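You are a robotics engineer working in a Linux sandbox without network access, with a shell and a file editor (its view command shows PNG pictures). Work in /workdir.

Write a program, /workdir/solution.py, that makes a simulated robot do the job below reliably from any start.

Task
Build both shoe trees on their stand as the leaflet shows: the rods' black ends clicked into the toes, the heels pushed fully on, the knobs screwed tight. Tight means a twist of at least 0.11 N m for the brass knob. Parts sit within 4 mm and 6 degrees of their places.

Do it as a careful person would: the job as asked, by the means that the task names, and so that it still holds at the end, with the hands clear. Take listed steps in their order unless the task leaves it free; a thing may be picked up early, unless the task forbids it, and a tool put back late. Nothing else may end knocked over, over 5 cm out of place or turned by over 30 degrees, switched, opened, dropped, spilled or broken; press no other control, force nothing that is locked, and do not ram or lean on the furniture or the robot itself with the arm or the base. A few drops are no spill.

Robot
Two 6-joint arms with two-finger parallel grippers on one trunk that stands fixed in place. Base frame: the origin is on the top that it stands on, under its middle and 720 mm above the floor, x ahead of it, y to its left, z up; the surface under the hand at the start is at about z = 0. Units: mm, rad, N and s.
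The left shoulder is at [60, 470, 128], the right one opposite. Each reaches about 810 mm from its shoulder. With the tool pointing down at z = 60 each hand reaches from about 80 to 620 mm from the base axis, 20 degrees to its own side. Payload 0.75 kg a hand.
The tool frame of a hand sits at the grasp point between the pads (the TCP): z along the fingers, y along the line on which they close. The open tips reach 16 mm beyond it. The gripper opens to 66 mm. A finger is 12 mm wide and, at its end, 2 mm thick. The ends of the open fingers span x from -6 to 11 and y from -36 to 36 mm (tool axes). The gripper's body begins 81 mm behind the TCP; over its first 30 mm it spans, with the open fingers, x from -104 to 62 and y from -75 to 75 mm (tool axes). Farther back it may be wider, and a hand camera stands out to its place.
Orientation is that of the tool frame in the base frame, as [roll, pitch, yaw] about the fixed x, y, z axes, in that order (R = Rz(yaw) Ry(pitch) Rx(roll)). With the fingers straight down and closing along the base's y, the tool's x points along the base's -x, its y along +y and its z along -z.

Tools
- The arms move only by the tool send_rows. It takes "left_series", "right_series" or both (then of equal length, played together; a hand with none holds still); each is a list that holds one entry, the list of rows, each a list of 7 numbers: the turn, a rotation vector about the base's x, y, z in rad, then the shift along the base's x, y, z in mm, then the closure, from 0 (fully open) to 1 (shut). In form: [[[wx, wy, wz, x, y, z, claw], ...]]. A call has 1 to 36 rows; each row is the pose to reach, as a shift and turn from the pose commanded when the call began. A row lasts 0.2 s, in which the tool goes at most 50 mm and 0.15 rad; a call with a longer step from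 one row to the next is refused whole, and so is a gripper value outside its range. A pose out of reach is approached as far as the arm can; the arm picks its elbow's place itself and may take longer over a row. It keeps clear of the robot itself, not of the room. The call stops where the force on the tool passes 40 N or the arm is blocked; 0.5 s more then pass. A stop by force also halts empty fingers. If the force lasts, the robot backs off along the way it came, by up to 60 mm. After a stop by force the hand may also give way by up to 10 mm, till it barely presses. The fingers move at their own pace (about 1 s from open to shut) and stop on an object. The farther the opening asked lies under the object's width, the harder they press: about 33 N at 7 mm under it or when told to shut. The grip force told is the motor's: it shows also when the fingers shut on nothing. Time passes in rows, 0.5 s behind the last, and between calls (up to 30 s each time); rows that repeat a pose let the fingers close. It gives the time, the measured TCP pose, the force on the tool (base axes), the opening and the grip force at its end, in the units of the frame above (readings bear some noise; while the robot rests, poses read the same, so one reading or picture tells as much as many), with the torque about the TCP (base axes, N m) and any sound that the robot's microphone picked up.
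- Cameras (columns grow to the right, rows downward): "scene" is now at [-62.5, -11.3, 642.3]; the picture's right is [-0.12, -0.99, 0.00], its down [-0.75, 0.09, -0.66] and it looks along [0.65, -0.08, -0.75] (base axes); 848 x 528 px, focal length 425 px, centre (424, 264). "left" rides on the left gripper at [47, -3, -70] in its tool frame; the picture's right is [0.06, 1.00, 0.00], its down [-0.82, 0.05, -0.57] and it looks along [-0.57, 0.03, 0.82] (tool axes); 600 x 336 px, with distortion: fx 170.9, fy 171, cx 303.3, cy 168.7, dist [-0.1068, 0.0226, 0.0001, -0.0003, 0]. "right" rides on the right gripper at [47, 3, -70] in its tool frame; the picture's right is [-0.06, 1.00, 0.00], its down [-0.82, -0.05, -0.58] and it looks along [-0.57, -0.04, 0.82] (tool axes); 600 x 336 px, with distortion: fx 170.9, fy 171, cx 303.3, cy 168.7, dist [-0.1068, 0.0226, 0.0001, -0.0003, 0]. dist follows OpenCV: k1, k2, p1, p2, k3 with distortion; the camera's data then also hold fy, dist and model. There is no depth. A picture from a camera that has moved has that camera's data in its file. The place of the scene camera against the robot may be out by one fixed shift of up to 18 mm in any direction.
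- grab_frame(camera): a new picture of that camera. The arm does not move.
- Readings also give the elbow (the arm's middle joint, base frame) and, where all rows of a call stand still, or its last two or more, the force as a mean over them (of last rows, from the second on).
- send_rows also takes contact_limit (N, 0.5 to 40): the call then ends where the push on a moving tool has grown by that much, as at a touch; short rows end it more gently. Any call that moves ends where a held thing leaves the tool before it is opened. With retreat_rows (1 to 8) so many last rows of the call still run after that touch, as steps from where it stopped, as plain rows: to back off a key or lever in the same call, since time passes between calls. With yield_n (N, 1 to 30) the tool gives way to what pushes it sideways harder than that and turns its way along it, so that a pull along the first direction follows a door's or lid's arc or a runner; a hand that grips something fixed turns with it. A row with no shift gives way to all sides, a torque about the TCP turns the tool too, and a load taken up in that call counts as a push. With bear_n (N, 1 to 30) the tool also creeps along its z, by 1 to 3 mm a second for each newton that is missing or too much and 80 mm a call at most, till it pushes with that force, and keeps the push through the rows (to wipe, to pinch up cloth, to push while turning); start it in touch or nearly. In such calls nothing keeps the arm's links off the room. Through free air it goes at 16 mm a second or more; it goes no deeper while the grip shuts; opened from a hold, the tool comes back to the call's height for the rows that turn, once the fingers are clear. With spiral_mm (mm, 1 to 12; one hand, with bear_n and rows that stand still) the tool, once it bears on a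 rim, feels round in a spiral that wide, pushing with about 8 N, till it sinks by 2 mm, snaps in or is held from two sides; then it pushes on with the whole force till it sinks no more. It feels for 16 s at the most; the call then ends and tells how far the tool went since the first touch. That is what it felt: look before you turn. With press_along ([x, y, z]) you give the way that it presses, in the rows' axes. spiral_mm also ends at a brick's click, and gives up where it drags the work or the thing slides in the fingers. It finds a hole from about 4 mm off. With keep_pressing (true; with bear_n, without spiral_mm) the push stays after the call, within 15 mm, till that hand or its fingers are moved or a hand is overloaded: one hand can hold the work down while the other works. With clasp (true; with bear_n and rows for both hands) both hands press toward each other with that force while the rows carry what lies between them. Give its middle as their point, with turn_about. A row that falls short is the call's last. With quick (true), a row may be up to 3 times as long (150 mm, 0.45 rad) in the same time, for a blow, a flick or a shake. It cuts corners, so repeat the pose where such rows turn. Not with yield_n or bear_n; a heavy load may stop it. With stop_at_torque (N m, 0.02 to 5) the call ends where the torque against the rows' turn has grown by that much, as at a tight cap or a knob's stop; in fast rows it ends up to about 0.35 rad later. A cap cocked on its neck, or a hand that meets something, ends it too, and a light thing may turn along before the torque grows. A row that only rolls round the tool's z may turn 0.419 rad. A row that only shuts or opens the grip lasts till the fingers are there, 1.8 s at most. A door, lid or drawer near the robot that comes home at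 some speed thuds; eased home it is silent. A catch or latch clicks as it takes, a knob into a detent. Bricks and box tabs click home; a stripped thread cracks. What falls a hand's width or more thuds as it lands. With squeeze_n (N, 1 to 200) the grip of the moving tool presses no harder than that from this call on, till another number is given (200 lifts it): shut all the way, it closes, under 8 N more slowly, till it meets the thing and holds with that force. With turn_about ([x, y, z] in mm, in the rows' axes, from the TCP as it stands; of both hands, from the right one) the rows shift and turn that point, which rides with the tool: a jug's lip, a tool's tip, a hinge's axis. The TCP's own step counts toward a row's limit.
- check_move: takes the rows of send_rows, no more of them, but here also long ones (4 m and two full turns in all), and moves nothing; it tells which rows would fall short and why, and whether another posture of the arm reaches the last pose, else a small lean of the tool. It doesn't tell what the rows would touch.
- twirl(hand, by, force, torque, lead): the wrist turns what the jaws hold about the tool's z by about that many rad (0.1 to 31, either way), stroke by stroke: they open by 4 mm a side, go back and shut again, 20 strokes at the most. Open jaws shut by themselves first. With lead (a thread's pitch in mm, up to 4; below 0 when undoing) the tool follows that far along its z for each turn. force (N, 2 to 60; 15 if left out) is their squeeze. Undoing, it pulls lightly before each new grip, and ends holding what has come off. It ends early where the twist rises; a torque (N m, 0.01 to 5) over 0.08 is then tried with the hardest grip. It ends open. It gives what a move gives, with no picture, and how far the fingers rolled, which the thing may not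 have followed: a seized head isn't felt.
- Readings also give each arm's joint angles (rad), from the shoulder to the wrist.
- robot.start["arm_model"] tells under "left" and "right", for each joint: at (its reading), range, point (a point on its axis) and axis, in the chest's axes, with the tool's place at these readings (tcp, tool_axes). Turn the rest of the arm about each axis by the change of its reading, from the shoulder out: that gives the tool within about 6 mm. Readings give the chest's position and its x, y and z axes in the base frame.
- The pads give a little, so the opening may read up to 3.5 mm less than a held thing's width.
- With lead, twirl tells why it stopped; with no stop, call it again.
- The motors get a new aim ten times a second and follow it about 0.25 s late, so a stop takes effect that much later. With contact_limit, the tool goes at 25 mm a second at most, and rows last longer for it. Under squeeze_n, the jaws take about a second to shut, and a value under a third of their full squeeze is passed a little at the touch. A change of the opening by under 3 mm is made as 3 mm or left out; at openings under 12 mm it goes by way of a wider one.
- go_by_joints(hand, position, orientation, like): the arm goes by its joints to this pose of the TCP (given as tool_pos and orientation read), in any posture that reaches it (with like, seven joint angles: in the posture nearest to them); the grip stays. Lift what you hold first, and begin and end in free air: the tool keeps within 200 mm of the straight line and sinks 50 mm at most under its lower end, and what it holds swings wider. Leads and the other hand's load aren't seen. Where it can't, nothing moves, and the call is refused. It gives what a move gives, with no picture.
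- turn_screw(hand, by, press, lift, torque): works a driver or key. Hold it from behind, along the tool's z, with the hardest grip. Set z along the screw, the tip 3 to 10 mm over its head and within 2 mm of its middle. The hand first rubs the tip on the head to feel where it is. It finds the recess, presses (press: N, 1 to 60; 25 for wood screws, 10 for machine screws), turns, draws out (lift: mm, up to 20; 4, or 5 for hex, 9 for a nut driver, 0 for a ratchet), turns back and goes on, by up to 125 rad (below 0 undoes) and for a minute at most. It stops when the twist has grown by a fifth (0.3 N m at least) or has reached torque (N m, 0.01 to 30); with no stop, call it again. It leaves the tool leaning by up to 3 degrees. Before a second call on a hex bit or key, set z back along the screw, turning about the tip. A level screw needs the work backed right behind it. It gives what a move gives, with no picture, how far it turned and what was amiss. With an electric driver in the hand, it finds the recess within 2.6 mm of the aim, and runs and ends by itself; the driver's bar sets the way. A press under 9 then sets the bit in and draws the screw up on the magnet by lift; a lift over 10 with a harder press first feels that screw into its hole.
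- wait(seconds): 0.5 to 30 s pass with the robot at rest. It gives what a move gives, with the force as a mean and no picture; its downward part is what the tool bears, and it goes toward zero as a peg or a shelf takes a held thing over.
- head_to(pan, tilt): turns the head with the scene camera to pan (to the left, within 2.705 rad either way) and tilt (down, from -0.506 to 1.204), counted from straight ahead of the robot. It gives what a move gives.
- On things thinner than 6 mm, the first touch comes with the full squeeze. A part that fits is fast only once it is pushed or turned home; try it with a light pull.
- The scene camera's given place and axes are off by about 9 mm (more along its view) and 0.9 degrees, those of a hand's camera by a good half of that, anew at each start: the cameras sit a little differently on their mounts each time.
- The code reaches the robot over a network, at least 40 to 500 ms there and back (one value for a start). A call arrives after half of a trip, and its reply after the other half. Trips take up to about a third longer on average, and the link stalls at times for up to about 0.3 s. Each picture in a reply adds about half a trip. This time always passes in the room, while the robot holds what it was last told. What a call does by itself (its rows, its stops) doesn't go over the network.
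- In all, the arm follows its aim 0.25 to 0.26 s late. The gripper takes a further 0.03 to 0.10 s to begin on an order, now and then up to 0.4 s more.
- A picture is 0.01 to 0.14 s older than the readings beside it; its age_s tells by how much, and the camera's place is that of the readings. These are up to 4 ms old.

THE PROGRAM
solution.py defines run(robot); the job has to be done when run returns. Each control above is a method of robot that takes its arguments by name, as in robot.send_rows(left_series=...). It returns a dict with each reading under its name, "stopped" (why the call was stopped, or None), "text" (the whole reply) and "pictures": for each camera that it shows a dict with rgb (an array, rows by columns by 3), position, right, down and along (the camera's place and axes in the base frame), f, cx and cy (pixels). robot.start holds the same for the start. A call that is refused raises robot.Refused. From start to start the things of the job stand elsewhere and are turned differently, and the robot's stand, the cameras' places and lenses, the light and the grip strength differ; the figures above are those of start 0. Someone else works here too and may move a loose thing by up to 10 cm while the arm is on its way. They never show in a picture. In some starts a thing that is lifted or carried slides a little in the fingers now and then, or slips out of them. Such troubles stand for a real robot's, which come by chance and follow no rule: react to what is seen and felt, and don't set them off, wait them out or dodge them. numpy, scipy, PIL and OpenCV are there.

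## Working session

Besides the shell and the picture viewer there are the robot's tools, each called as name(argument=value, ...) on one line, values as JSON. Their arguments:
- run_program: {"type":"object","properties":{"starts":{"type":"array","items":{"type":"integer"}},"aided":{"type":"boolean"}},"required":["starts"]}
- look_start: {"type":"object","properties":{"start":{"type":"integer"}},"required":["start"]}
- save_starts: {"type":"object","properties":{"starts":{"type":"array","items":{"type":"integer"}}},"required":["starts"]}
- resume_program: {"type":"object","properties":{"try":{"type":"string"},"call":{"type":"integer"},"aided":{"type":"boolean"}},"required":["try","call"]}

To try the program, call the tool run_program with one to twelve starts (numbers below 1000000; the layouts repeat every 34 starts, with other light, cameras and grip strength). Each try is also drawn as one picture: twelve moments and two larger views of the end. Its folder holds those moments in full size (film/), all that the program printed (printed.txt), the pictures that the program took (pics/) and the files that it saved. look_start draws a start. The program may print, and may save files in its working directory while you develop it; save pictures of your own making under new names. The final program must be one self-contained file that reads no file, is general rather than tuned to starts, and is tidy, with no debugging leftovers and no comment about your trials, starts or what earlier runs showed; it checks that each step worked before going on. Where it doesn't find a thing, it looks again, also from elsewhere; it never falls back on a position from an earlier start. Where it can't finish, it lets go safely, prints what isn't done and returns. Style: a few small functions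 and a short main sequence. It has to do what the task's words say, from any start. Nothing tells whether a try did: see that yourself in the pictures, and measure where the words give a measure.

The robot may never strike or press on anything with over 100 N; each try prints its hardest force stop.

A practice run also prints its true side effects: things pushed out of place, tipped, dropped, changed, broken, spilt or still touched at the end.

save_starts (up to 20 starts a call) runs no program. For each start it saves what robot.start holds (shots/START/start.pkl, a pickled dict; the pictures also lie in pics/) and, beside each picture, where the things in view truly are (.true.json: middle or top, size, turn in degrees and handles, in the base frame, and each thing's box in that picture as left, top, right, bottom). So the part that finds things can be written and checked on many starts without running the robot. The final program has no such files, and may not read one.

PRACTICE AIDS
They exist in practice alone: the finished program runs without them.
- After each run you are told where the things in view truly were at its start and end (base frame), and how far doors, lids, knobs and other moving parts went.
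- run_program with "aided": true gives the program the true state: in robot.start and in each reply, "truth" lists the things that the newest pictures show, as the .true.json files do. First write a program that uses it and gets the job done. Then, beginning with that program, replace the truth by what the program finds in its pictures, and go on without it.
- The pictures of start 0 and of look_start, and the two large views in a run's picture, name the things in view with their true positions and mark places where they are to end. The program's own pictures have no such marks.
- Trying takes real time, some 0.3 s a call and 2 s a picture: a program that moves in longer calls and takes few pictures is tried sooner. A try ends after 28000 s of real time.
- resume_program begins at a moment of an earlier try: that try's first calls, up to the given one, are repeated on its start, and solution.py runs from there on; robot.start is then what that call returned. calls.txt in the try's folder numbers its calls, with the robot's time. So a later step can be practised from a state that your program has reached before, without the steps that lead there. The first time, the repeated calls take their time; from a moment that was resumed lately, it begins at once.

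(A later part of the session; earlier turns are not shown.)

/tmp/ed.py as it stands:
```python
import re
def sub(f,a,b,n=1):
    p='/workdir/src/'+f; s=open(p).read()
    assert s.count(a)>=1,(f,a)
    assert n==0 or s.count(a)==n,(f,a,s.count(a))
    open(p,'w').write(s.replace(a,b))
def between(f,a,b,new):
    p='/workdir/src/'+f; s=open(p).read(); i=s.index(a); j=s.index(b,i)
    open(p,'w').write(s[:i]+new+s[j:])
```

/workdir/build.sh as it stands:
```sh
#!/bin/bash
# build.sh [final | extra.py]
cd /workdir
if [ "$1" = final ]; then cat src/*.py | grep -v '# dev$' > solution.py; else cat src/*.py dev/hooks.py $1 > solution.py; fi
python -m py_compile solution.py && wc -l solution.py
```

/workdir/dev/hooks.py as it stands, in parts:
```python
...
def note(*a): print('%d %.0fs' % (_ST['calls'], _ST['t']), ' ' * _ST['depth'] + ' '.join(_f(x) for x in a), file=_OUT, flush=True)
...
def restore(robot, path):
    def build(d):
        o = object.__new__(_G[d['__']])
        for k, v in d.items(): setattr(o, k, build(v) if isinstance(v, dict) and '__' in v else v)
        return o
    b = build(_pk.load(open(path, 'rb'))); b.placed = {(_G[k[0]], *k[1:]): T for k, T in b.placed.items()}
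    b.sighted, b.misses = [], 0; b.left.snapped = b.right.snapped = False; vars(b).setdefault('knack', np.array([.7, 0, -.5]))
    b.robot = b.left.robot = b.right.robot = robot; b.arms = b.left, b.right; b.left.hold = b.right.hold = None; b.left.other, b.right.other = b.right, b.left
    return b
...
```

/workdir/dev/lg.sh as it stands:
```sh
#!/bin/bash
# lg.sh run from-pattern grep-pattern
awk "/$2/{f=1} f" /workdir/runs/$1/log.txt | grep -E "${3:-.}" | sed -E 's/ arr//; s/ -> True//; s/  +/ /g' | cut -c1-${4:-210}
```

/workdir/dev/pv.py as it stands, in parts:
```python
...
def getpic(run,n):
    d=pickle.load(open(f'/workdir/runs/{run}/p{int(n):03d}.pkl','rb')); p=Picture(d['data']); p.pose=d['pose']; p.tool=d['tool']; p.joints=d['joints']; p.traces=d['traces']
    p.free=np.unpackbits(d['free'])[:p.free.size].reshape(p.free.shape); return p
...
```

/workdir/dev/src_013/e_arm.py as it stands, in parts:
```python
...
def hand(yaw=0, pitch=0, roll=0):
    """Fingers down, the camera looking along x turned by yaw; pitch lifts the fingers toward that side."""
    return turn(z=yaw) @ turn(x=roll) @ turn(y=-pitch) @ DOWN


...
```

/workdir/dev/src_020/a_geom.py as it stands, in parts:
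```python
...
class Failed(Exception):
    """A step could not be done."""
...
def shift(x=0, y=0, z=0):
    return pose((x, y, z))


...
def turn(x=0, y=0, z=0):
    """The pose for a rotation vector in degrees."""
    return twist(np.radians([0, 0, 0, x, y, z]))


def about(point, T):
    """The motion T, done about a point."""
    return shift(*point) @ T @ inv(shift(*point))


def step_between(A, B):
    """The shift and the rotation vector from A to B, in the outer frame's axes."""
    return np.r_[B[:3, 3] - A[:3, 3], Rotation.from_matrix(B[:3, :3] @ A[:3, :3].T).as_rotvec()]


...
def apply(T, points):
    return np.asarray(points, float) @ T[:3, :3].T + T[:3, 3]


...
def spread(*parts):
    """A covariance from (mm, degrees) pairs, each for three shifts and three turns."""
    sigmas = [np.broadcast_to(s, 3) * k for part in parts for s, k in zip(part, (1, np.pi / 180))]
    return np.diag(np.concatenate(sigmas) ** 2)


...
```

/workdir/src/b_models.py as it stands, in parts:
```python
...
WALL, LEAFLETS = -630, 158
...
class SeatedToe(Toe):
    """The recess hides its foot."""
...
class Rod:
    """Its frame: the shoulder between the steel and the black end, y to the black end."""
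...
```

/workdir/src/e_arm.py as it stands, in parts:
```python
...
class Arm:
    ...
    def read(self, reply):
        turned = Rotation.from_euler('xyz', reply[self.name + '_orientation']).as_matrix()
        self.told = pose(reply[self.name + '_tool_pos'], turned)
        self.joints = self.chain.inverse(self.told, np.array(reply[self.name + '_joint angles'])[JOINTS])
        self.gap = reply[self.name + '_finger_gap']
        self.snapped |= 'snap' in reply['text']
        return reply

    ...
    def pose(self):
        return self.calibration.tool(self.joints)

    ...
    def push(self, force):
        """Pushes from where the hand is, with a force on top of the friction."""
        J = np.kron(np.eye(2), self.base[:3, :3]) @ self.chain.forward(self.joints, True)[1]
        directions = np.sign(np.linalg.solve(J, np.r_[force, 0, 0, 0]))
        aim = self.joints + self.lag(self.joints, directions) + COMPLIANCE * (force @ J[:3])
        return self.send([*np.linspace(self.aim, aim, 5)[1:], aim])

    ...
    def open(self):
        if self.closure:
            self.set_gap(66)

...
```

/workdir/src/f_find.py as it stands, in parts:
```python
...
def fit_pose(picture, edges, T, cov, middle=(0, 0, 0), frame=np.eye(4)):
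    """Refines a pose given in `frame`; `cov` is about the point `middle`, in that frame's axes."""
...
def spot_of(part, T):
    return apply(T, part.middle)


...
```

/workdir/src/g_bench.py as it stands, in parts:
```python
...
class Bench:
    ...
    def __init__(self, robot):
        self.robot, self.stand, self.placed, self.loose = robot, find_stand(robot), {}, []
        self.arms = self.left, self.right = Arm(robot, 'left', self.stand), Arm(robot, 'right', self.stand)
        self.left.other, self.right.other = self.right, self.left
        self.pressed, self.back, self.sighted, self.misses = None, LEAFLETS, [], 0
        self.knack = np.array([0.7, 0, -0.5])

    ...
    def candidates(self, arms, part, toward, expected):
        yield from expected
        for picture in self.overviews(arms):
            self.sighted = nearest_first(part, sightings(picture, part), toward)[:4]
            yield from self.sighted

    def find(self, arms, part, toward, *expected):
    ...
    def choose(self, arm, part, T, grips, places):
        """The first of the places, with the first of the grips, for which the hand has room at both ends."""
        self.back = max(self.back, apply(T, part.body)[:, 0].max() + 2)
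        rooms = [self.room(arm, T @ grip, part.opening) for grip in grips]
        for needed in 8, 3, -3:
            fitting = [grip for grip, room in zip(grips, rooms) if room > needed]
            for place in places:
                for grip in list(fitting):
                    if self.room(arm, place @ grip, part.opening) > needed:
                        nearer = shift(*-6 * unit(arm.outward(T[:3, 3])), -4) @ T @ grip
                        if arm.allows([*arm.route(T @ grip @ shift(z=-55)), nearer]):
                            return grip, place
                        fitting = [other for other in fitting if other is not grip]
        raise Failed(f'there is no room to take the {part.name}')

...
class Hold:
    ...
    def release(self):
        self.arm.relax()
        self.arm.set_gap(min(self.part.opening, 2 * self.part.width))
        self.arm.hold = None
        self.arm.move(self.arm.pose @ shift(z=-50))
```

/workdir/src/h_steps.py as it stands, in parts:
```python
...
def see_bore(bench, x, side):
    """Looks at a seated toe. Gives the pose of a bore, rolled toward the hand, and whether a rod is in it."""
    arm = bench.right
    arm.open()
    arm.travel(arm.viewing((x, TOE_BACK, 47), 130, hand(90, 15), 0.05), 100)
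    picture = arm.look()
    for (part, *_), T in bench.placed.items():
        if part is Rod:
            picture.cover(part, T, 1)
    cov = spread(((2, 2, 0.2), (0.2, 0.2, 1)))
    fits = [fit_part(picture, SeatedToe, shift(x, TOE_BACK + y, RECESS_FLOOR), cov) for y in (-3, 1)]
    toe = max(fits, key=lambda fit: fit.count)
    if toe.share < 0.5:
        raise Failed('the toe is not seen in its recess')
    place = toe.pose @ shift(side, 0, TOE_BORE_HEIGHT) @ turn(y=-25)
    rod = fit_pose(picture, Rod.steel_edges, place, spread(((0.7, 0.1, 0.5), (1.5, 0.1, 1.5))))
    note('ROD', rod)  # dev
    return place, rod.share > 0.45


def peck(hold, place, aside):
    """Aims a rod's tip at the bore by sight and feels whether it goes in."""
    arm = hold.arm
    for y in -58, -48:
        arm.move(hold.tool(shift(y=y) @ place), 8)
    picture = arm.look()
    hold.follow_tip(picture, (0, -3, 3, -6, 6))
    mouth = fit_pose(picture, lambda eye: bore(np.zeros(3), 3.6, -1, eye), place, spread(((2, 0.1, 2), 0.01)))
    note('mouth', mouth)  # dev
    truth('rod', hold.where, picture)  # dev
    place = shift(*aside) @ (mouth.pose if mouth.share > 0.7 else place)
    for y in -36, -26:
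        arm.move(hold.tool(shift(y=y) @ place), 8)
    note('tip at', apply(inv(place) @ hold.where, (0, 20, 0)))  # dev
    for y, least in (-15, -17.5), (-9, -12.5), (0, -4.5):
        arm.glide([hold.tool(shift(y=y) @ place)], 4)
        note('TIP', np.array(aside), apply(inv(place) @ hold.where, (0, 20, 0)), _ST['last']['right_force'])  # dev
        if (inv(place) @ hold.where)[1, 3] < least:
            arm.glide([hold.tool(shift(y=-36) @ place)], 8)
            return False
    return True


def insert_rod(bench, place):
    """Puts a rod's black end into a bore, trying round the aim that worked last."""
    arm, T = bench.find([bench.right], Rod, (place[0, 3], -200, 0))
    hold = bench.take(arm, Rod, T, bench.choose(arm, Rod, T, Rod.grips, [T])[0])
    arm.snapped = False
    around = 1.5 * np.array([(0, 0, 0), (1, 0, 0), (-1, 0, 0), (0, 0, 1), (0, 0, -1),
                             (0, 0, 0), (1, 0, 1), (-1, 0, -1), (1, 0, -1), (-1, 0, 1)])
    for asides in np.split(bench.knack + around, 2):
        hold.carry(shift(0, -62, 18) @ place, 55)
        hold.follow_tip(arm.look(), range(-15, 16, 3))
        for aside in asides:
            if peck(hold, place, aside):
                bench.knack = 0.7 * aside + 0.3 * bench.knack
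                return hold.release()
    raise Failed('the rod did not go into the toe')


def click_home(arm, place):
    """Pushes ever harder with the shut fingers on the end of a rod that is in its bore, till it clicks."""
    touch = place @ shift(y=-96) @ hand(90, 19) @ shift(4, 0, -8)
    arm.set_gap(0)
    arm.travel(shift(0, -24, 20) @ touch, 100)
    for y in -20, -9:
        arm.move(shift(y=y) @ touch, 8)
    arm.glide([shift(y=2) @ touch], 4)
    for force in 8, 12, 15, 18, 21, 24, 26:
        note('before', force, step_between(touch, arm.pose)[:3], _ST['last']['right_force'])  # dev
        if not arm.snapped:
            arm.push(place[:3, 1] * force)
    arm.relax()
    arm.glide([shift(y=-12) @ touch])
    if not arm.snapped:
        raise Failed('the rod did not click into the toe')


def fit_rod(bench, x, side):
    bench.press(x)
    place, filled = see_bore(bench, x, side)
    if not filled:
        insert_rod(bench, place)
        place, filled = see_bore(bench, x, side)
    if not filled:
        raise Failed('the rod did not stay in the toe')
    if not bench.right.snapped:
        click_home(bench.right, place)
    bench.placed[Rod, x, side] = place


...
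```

```bash
cd /workdir; for s in 3 28; do dev/lg.sh 023_start$s "CHECKPOINT 12" "TIP|before|MISHAP|ROD|tip at|!|#|Error|line|CHECK" 150; done; grep SEAT runs/020*/log.txt | awk '{print $1,$4,$NF}'
```

```text
121 258s CHECKPOINT 12 call 121
135 292s ROD Fit(0.14 n12 <65.2 13.4 46.9 | h3.6 z(-25.1 1.4 +)> [ 0.2 0. 0.2 -3.2 -0. 3.5])
164 346s tip at [-1.6 -6.2 -0.7]
165 348s TIP [ 0.7 0. -0.5] [ 0.9 1.8 -2.9] [-12.00 -17.90 -0.10]
171 357s tip at [ 0.9 -5.2 -0.1]
172 359s TIP [ 2.2 0. -0.5] [-0.2 1.7 -1.7] [-11.30 -17.90 0.00]
178 368s tip at [-1.4 -4.7 0.2]
179 370s TIP [-0.8 0. -0.5] [0.6 3.6 0.7] [-10.20 -14.80 -0.80]
180 371s TIP [-0.8 0. -0.5] [-0.2 10.6 0.1] [-8.90 -14.70 -0.20]
181 373s TIP [-0.8 0. -0.5] [ 0. 18.9 0.3] [-9.50 -16.10 -0.30]
188 386s ROD Fit(0.61 n54 <64.2 12.8 46.6 | h-0.7 z(-25.1 -3.2 +)> [ 0.5 0. -0.2 3.8 -0. -0.8])
195 401s before 8 [ 1.8 -1.8 -2.1] [-12.40 -18.70 1.70]
196 402s before 12 [ 2.3 -1.5 -1.9] [-8.30 -15.90 2.80]
197 404s before 15 [3.6 1.6 0.3] [-7.90 -18.10 2.60]
198 405s # send_rows {} heard: snap ['heard']
198 405s before 18 [6.1 3.3 1.8] [-8.30 -25.60 4.50]
198 405s before 21 [6.1 3.3 1.8] [-8.30 -25.60 4.50]
198 405s before 24 [6.1 3.3 1.8] [-8.30 -25.60 4.50]
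198 405s before 26 [6.1 3.3 1.8] [-8.30 -25.60 4.50]
200 409s CHECKPOINT 11 call 200
205 418s ROD Fit(0.10 n8 <34.5 13.2 46.8 | h2.0 z(-25.0 -0.9 +)> [-0.7 -0. 0. 0.1 0. 1. ])
228 466s tip at [-1. -6.3 -0.9]
229 468s TIP [-0.3 0. -0.5] [ 0.1 6.1 -0.7] [-9.30 -14.60 -0.50]
230 469s TIP [-0.3 0. -0.5] [-0.2 11.1 -0.1] [-9.50 -14.50 -0.70]
231 471s TIP [-0.3 0. -0.5] [-0.7 19.5 -0. ] [-8.50 -14.10 -0.20]
238 484s ROD Fit(0.85 n68 <34.2 13.9 47.3 | h1.6 z(-25.0 1.3 +)> [-0.1 -0. 0.3 -2. 0. 1. ])
245 499s before 8 [ 0.9 -0.6 -1.6] [-5.40 -8.30 4.60]
246 500s before 12 [ 1.3 -0.4 -1.7] [-6.80 -17.70 2.50]
247 502s before 15 [ 1.7 -0.4 -1.3] [-8.70 -24.40 1.50]
248 503s before 18 [ 2.7 0. -0.4] [-8.00 -25.70 2.90]
249 505s # send_rows {} heard: snap ['heard']
249 505s before 21 [3.3 1.8 0.5] [-12.60 -34.00 1.90]
249 505s before 24 [3.3 1.8 0.5] [-12.60 -34.00 1.90]
249 505s before 26 [3.3 1.8 0.5] [-12.60 -34.00 1.90]
251 508s CHECKPOINT 10 call 251
123 260s CHECKPOINT 12 call 123
137 295s ROD Fit(0.14 n12 <63.3 14.3 46.8 | h3.9 z(-25.0 -0.5 +)> [-1.1 -0. -0.2 -1.2 -0. 3.4])
163 346s tip at [ 1.2 -6.4 0.2]
164 348s TIP [ 0.7 0. -0.5] [ 1.5 3.8 -0.7] [-9.00 -17.10 -1.10]
165 350s TIP [ 0.7 0. -0.5] [ 0.6 10. 0.2] [-9.10 -15.80 -0.80]
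166 351s TIP [ 0.7 0. -0.5] [ 0.8 19.7 0.1] [-8.20 -14.50 -0.80]
173 364s ROD Fit(0.70 n62 <62.9 13.9 46.4 | h0.0 z(-25.1 -3.6 +)> [ 0.2 -0. -0.5 3.9 0. -0.5])
180 378s before 8 [ 1.6 -0.4 -1.5] [-8.50 -13.20 0.40]
181 380s before 12 [ 3. -0.3 -0.8] [-5.80 -17.40 0.90]
182 382s before 15 [ 4. 0.2 -0.1] [-10.10 -26.30 1.00]
183 383s # send_rows {} heard: snap ['heard']
183 383s before 18 [5.8 2.1 1.6] [-7.60 -25.30 3.80]
183 383s before 21 [5.8 2.1 1.6] [-7.60 -25.30 3.80]
183 383s before 24 [5.8 2.1 1.6] [-7.60 -25.30 3.80]
183 383s before 26 [5.8 2.1 1.6] [-7.60 -25.30 3.80]
185 387s CHECKPOINT 11 call 185
190 396s ROD Fit(0.06 n5 <34.0 13.8 47.0 | h0.2 z(-25.0 0.0 +)> [-0.1 -0. 0. -0.1 -0. -1. ])
214 447s tip at [-1.6 -6.6 0.3]
215 449s TIP [ 0.7 0. -0.5] [ 0.3 5.5 -0.6] [-8.80 -16.70 -0.10]
216 450s TIP [ 0.7 0. -0.5] [ 0.2 11.2 -0.8] [-7.90 -16.30 0.10]
217 452s TIP [ 0.7 0. -0.5] [ 0. 19.1 -1.3] [-9.20 -17.30 -0.50]
224 465s ROD Fit(0.56 n48 <32.4 13.1 46.1 | h-0.4 z(-25.0 -3.9 +)> [-0.1 -0. -0.8 4.5 -0. -1. ])
231 480s before 8 [ 2.1 -0.8 -2.1] [-9.60 -17.60 1.40]
232 482s before 12 [ 3.2 -0.1 -1.4] [-5.40 -18.50 0.40]
233 484s before 15 [ 4.2 0.3 -0.2] [-10.60 -26.30 -1.00]
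234 485s # send_rows {} heard: snap ['heard']
234 485s before 18 [4.5 1.9 1.3] [-10.40 -30.90 -0.80]
234 485s before 21 [4.5 1.9 1.3] [-10.40 -30.90 -0.80]
234 485s before 24 [4.5 1.9 1.3] [-10.40 -30.90 -0.80]
234 485s before 26 [4.5 1.9 1.3] [-10.40 -30.90 -0.80]
236 489s CHECKPOINT 10 call 236
runs/020_start1/log.txt:737 Fit(0.70 -1.80
runs/020_start1/log.txt:972 Fit(0.72 -2.08
runs/020_start11/log.txt:791 Fit(0.71 -1.94
runs/020_start11/log.txt:1097 Fit(0.66 -0.93
runs/020_start16/log.txt:738 Fit(0.78 -0.36
runs/020_start16/log.txt:1009 Fit(0.60 0.37
runs/020_start2/log.txt:857 Fit(0.69 -2.10
runs/020_start2/log.txt:1073 Fit(0.86 -0.10
runs/020_start27/log.txt:735 Fit(0.74 0.61
runs/020_start27/log.txt:943 Fit(0.78 0.91
```

```bash
cd /workdir; grep -h -E "^[0-9]+ [0-9]+s +! " runs/01[1-9]*/log.txt runs/02*/log.txt | sed -E 's/^[0-9]+ [0-9]+s +//' | sort | uniq -c | sort -rn; grep -H -iE "left the|slipped|thud|fell|leaves" runs/0[12]*/log.txt | cut -c1-220 | head -20
```

```text
      9 ! the rod was missed
      6 ! the heel is not seen on the stand
      5 ! the rod did not click into the toe
      3 ! the rod is no longer where it was
      1 ! this is no knob
      1 ! there is no room to take the rod
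      1 ! there is no room to take the knob
      1 ! the toe did not sink into its recess
      1 ! the left hand was stopped on its way
      1 ! the knob is not on its stud
      1 ! the heel did not go onto the rods
runs/015_start0/log.txt:321 766s     # send_rows {} STOP stopped in row 7 (right hand): the held thing left the tool; the commanded pose is now the measured one []
runs/015_start25/log.txt:572 1244s      # send_rows {} STOP stopped in row 7 (left hand): the held thing left the tool; the commanded pose is now the measured one []
runs/015_start5/log.txt:68 206s MISHAP the toe slipped out of the fingers
runs/015_start5/log.txt:105 289s MISHAP the toe slipped out of the fingers
runs/015_start5/log.txt:213 522s MISHAP the toe slipped out of the fingers
runs/019_start6/log.txt:310 1658s    # send_rows {} STOP stopped in row 16 (right hand): the held thing left the tool; the commanded pose is now the measured one []
runs/020_start5/log.txt:105 278s     # send_rows {} STOP stopped in row 8 (left hand): the held thing left the tool; the commanded pose is now the measured one []
```

```bash
cd /workdir; for p in "015_start0 321" "015_start25 572" "019_start6 310" "020_start5 105"; do set -- $p; echo "== $1"; grep -E -B4 -A3 "^$2 .*held thing" runs/$1/log.txt | sed -E 's/  +/ /g' | cut -c1-200;  done; echo; grep -E -B6 "^(68|105|213) .*MISHAP" runs/015_start5/log.txt | sed -E 's/  +/ /g' | cut -c1-170 | head -16; dev/lg.sh 020_start5 "^105 " "examine ->" | head -2
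```

```text
== 015_start0
318 760s settle right <-42.9 -451.0 36.3 | h152.3 z(1.6 4.7 -)> 1.20 -> True err [ 0. -0.7 0.6 0. 0.1 -0.2] F [ 1. -0.9 7.1] gap 66.10
319 762s set_gap right 0 -> gap 51.60 N 32.80
320 762s fit_part pic76 Heel <11.4 -0.0 38.0 | h90.0 z(-0.2 0.0 -)> arr <-42.9 -449.6 36.1 | h152.1 z(1.2 4.6 -)> -> Fit(0.70 n45 <13.8 2.0 35.4 | h91.6 z(-0.8 -3.2 -)> [ 2.3 0.7 -2.5 -3.2 0.6 1.7])
320 762s take -> 
321 766s # send_rows {} STOP stopped in row 7 (right hand): the held thing left the tool; the commanded pose is now the measured one []
321 766s MISHAP the right hand was stopped on its way
321 766s > clear 
323 770s set_gap right 66 -> gap 66.10 N 0.10
== 015_start25
569 1239s settle left <-21.0 325.7 35.9 | h86.1 z(-0.0 -0.0 -)> 1.20 -> True err [ 0.2 -0.6 0.2 -0.4 -0.1 0.1] F [-2.5 2.1 -2.1] gap 45.60
570 1240s set_gap left 0 -> gap 22.00 N 29.20
571 1240s fit_part pic119 Knob <1.0 0.1 28.0 | h-0.1 z(0.6 -0.3 -)> arr <-20.0 324.0 36.8 | h85.9 z(0.4 -0.7 -)> -> Fit(0.92 n23 <-0.2 0.5 28.4 | h-0.1 z(1.8 -0.2 -)> [-0.9 0.4 0.4 0.1 -1.2 0. ])
571 1240s take -> 
572 1244s # send_rows {} STOP stopped in row 7 (left hand): the held thing left the tool; the commanded pose is now the measured one []
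572 1244s MISHAP the left hand was stopped on its way
572 1244s > clear 
573 1245s move right <-84.4 -268.5 290.0 | h39.8 z(0.0 0.0 -)> -> None err [-0.4 0.1 4.5 0.1 -0.8 0.2] F [3.7 5.2 7.4] gap 66.10
== 019_start6
303 1635s set_gap right 36 -> gap 35.50 N 0.00
306 1646s move right <-50.0 -82.0 96.6 | h-146.7 z(-0.0 -0.0 -)> 8 -> None err [-0.7 -1.3 -0.8 -0. 0.5 0.1] F [-3.1 -3.8 -8.7] gap 35.50
307 1647s settle right <-50.0 -82.0 96.6 | h-146.7 z(-0.0 -0.0 -)> 0.80 -> True err [ 0.2 0.5 -0.5 0.2 -0.1 0.1] F [-1. -3.8 -2.5] gap 35.50
308 1648s set_gap right 0 -> gap 21.40 N 32.90
310 1658s # send_rows {} STOP stopped in row 16 (right hand): the held thing left the tool; the commanded pose is now the measured one []
310 1658s STROKE 5 [-0.7 5.8 1.9] [-1.10 1.10 -0.70] [-0.1, -0.03, 0.06] 0.00 130.00
311 1658s TRUTH knob true [-41. -94. 88.] mine-true [-9.7 18. 1.5] yaw 89.00 tilt 3 stand [341.0, -75.0, 29.0] -90.00 <-50.8 -75.9 78.5 | h103.7 z(0.3 -0.7 +)>
311 1658s CHECKPOINT tight10 call 311
== 020_start5
102 271s set_gap left 0 -> gap 62.60 N 28.70
103 271s fit_part pic37 Toe <-14.5 -0.2 37.2 | h-90.1 z(-20.0 0.6 -)> arr <-59.3 226.7 39.2 | h-96.3 z(-1.4 -20.0 -)> -> Fit(0.78 n42 <-12.2 0.5 35.7 | h-91.5 z(-21.5 1.2 -)> [ 1.5 -0.3 -2.4 0. 1.5 -1
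103 271s take -> 
104 274s move left <-59.3 226.7 94.1 | h-96.3 z(-1.4 -20.0 -)> -> None err [-0.6 -0.6 -1.6 0.1 0.7 -0.1] F [ 0.3 0.4 -11. ] gap 62.60
105 278s # send_rows {} STOP stopped in row 8 (left hand): the held thing left the tool; the commanded pose is now the measured one []
105 278s ! the left hand was stopped on its way
105 278s MISHAP the left hand was stopped on its way
105 278s > clear 

64 197s settle left <58.9 227.1 40.7 | h-85.7 z(1.8 -19.2 -)> 1.20 -> True err [-0.8 0. 0.9 0. 0.1 0.1] F [0.9 0.8 5. ] gap 66.00
65 199s set_gap left 0 -> gap 62.00 N 29.10
66 199s fit_part pic28 Toe <-13.9 -0.2 37.5 | h-89.8 z(-20.2 0.1 -)> arr <58.6 225.7 41.3 | h-85.5 z(2.1 -19.5 -)> -> Fit(0.73 n40 <-12.4 0.3 37.9 | h-90.4 z(-21.3 0.2 -)
66 199s take -> 
67 202s move left <58.6 225.7 95.0 | h-85.5 z(2.1 -19.5 -)> -> None err [-0.8 -0.3 -1.4 0.4 0.2 -0.2] F [ -1.5 0.9 -10. ] gap 58.20
68 206s move left <50.1 37.3 103.1 | h-89.8 z(0.1 -27.2 -)> -> None err [ 1. 1.3 -3.9 0.3 0.2 0.3] F [-13.5 12.1 -3. ] gap 56.00
68 206s MISHAP the toe slipped out of the fingers
--
97 272s move left <50.0 37.5 102.7 | h-89.9 z(0.4 -27.1 -)> -> None err [ 0.5 1.7 -3. 0.4 0.2 -0.2] F [-10.7 12. 0. ] gap 62.40
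98 272s fit_part pic36 Toe <-11.7 0.6 36.0 | h-91.7 z(-21.6 1.2 -)> arr <50.3 38.7 99.6 | h-90.0 z(0.2 -26.7 -)> -> Fit(0.84 n65 <-16.6 0.5 31.2 | h-91.5 z(-9.2 1.2 -)> [
99 276s move left <50.0 34.6 83.9 | h-89.8 z(0.4 -14.7 -)> 8 -> None err [ 2.1 -2.9 13.1 -1.2 -0.9 0.3] F [-12. 15.3 10.1] gap 62.40
100 278s move left <50.0 34.6 75.9 | h-89.8 z(0.4 -14.7 -)> 8 -> None err [ 2.4 -3.8 18.5 -1.6 -1.3 0.3] F [-1.1 3.2 24. ] gap 62.40
101 278s fit_part pic37 Toe <-16.6 0.5 31.2 | h-91.5 z(-9.2 1.2 -)> arr <52.9 30.4 94.3 | h-89.4 z(2.0 -16.3 -)> -> Fit(0.80 n92 <-17.6 0.2 21.6 | h-90.7 z(0.4 0.9 -)> [ 
105 289s toe at <50.1 10.6 48.3 | h-0.0 z(-1.1 2.0 +)>
105 289s MISHAP the toe slipped out of the fingers
--
117 305s examine -> <-55.1 147.2 34.2 | h-0.9 z(1.9 11.3 +)>
165 414s examine -> <26.0 -204.9 24.8 | h0.7 z(0.1 -4.9 +)>
```

```bash
cd /workdir; cat > /tmp/e3.py <<'E'
exec(open('/tmp/ed.py').read())
B,C,E_,F,G,H='b_models.py','c_view.py','e_arm.py','f_find.py','g_bench.py','h_steps.py'
sub(H,"Gives the pose of a bore, rolled toward the hand, and whether a rod is in it.","Gives the pose of a bore, rolled toward the hand, and that of the rod in it, if any.")
between(H,"    rod = fit_pose(picture, Rod.steel_edges","def peck(",'''    cov = spread(((0.7, 0.1, 0.5), (2, 0.1, 2)))
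    fits = [fit_pose(picture, Rod.steel_edges, about(place[:3, 3], turn(x=droop)) @ place, cov) for droop in (0, 4)]
    rod = max(fits, key=lambda fit: fit.count)
    note('ROD', rod)  # dev
    return place, rod.pose if rod.share > 0.48 else None


''')
sub(H,"""                return hold.release()
    raise Failed('the rod did not go""","""                arm.push(place[:3, 1] * 7)
                return hold.release()
    raise Failed('the rod did not go""")
sub(H,"def click_home(arm, place):","def click_home(arm, place, rod):")
sub(H,"    touch = place @ shift(y=-96) @ hand(90, 19) @ shift(4, 0, -8)\n","    end = (apply(place, (0, -96, 0)) + apply(rod, (0, -96, 0))) / 2\n    touch = pose(end, place[:3, :3]) @ hand(90, 19) @ shift(4, 0, -8)\n")
between(H,"    place, filled = see_bore(bench, x, side)\n    if not filled:\n        insert","    bench.placed[Rod, x, side] = place",'''    place, rod = see_bore(bench, x, side)
    if rod is None:
        insert_rod(bench, place)
        place, rod = see_bore(bench, x, side)
    if rod is None:
        raise Failed('the rod did not stay in the toe')
    if not bench.right.snapped:
        click_home(bench.right, place, rod)
''')
sub(H,"""        note('before', force, step_between(touch, arm.pose)[:3], _ST['last']['right_force'])  # dev
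        if not arm.snapped:
""","""        if not arm.snapped:
            note('before', force, step_between(touch, arm.pose)[:3], _ST['last']['right_force'])  # dev
""")
sub(G,"self.pressed, self.back, self.sighted, self.misses = None, LEAFLETS, [], 0","self.pressed, self.back, self.sighted, self.hemmed_in, self.misses = None, LEAFLETS, [], [], 0")
sub(G,"            yield from self.sighted\n","            yield from sorted(self.sighted, key=lambda T: sum(norm(spot_of(part, T) - spot) < 25 for spot in self.hemmed_in))\n")
sub(G,"        raise Failed(f'there is no room to take the {part.name}')","        self.hemmed_in.append(spot_of(part, T))\n        raise Failed(f'there is no room to take the {part.name}')")
E
python /tmp/e3.py; sed -i 's/b.sighted, b.misses = \[\], 0;/b.sighted, b.misses, b.hemmed_in = [], 0, [];/' dev/hooks.py; cd dev; cat > t39.py <<'E'
from pv import *
import re,glob
for f in sorted(glob.glob('/workdir/runs/023*/log.txt')):
    run=f.split('/')[-2]; out=[]
    for l in open(f):
        m=re.search(r'fit_part pic(\d+) SeatedToe.*-> Fit\(([\d.]+) n\d+ <(\S+) (\S+) (\S+) \| h(\S+)',l)
        if m: last=m
        if ' ROD ' in l:
            m=last; p=getpic(run,m[1]); toe=shift(float(m[3]),float(m[4]),float(m[5]))@turn(z=float(m[6]))
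            x=float(re.search(r'<(\S+)',l)[1]); place=toe@shift(15*np.sign(x-toe[0,3]),0,20.3)@turn(y=-25)
            cov = spread(((0.7, 0.1, 0.5), (2, 0.1, 2)))
            fits = [fit_pose(p, Rod.steel_edges, about(place[:3, 3], turn(x=droop)) @ place, cov) for droop in (0, 4)]
            r=max(fits,key=lambda f:f.count); print(run,m[1],round(r.share,2),apply(r.pose,(0,-96,0))-apply(place,(0,-96,0)))
E
python t39.py; cd ..; ./build.sh
```

```text
023_start28 42 0.12 [ 1.14  0.62 10.61]
023_start28 49 0.81 [  0.29   0.77 -12.54]
023_start28 50 0.07 [-1.73 -0.02  0.14]
023_start28 57 0.66 [ -2.5    1.28 -16.16]
023_start3 42 0.17 [ 9.51  0.57 -3.13]
023_start3 51 0.77 [  0.54   1.02 -14.14]
023_start3 52 0.1 [ 0.78  0.04 -0.07]
023_start3 59 0.73 [0.74 0.   0.25]
1832 solution.py
```

```bash
cd /workdir; cat > /tmp/e4.py <<'E'
exec(open('/tmp/ed.py').read())
H='h_steps.py'
sub(H,"and that of the rod in it, if any.","and whether a rod is in it.")
between(H,"    rod = max(fits, key=lambda fit: fit.count)\n    note('ROD'","def peck(",'''    note('ROD', *fits)  # dev
    return place, max(fit.share for fit in fits) > 0.45


''')
sub(H,"def click_home(arm, place, rod):","def click_home(arm, place):")
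sub(H,"    end = (apply(place, (0, -96, 0)) + apply(rod, (0, -96, 0))) / 2\n    touch = pose(end, place[:3, :3]) @ hand(90, 19) @ shift(4, 0, -8)\n","    touch = shift(2.5, 0, -10.5) @ place @ shift(y=-96) @ hand(90, 19) @ shift(3, 0, -16)\n")
sub(H,"on the end of a rod that is in its bore, till it clicks.","on the drooping end of a rod that is in its bore, till it clicks.")
between(H,"    place, rod = see_bore(bench, x, side)\n    if rod is None:\n        insert","    bench.placed[Rod, x, side] = place",'''    place, filled = see_bore(bench, x, side)
    if not filled:
        insert_rod(bench, place)
        place, filled = see_bore(bench, x, side)
    if not filled:
        raise Failed('the rod did not stay in the toe')
    if not bench.right.snapped:
        click_home(bench.right, place)
''')
E
python /tmp/e4.py; ./build.sh; cp solution.py dev/sol_024.py
```

```text
1830 solution.py
```

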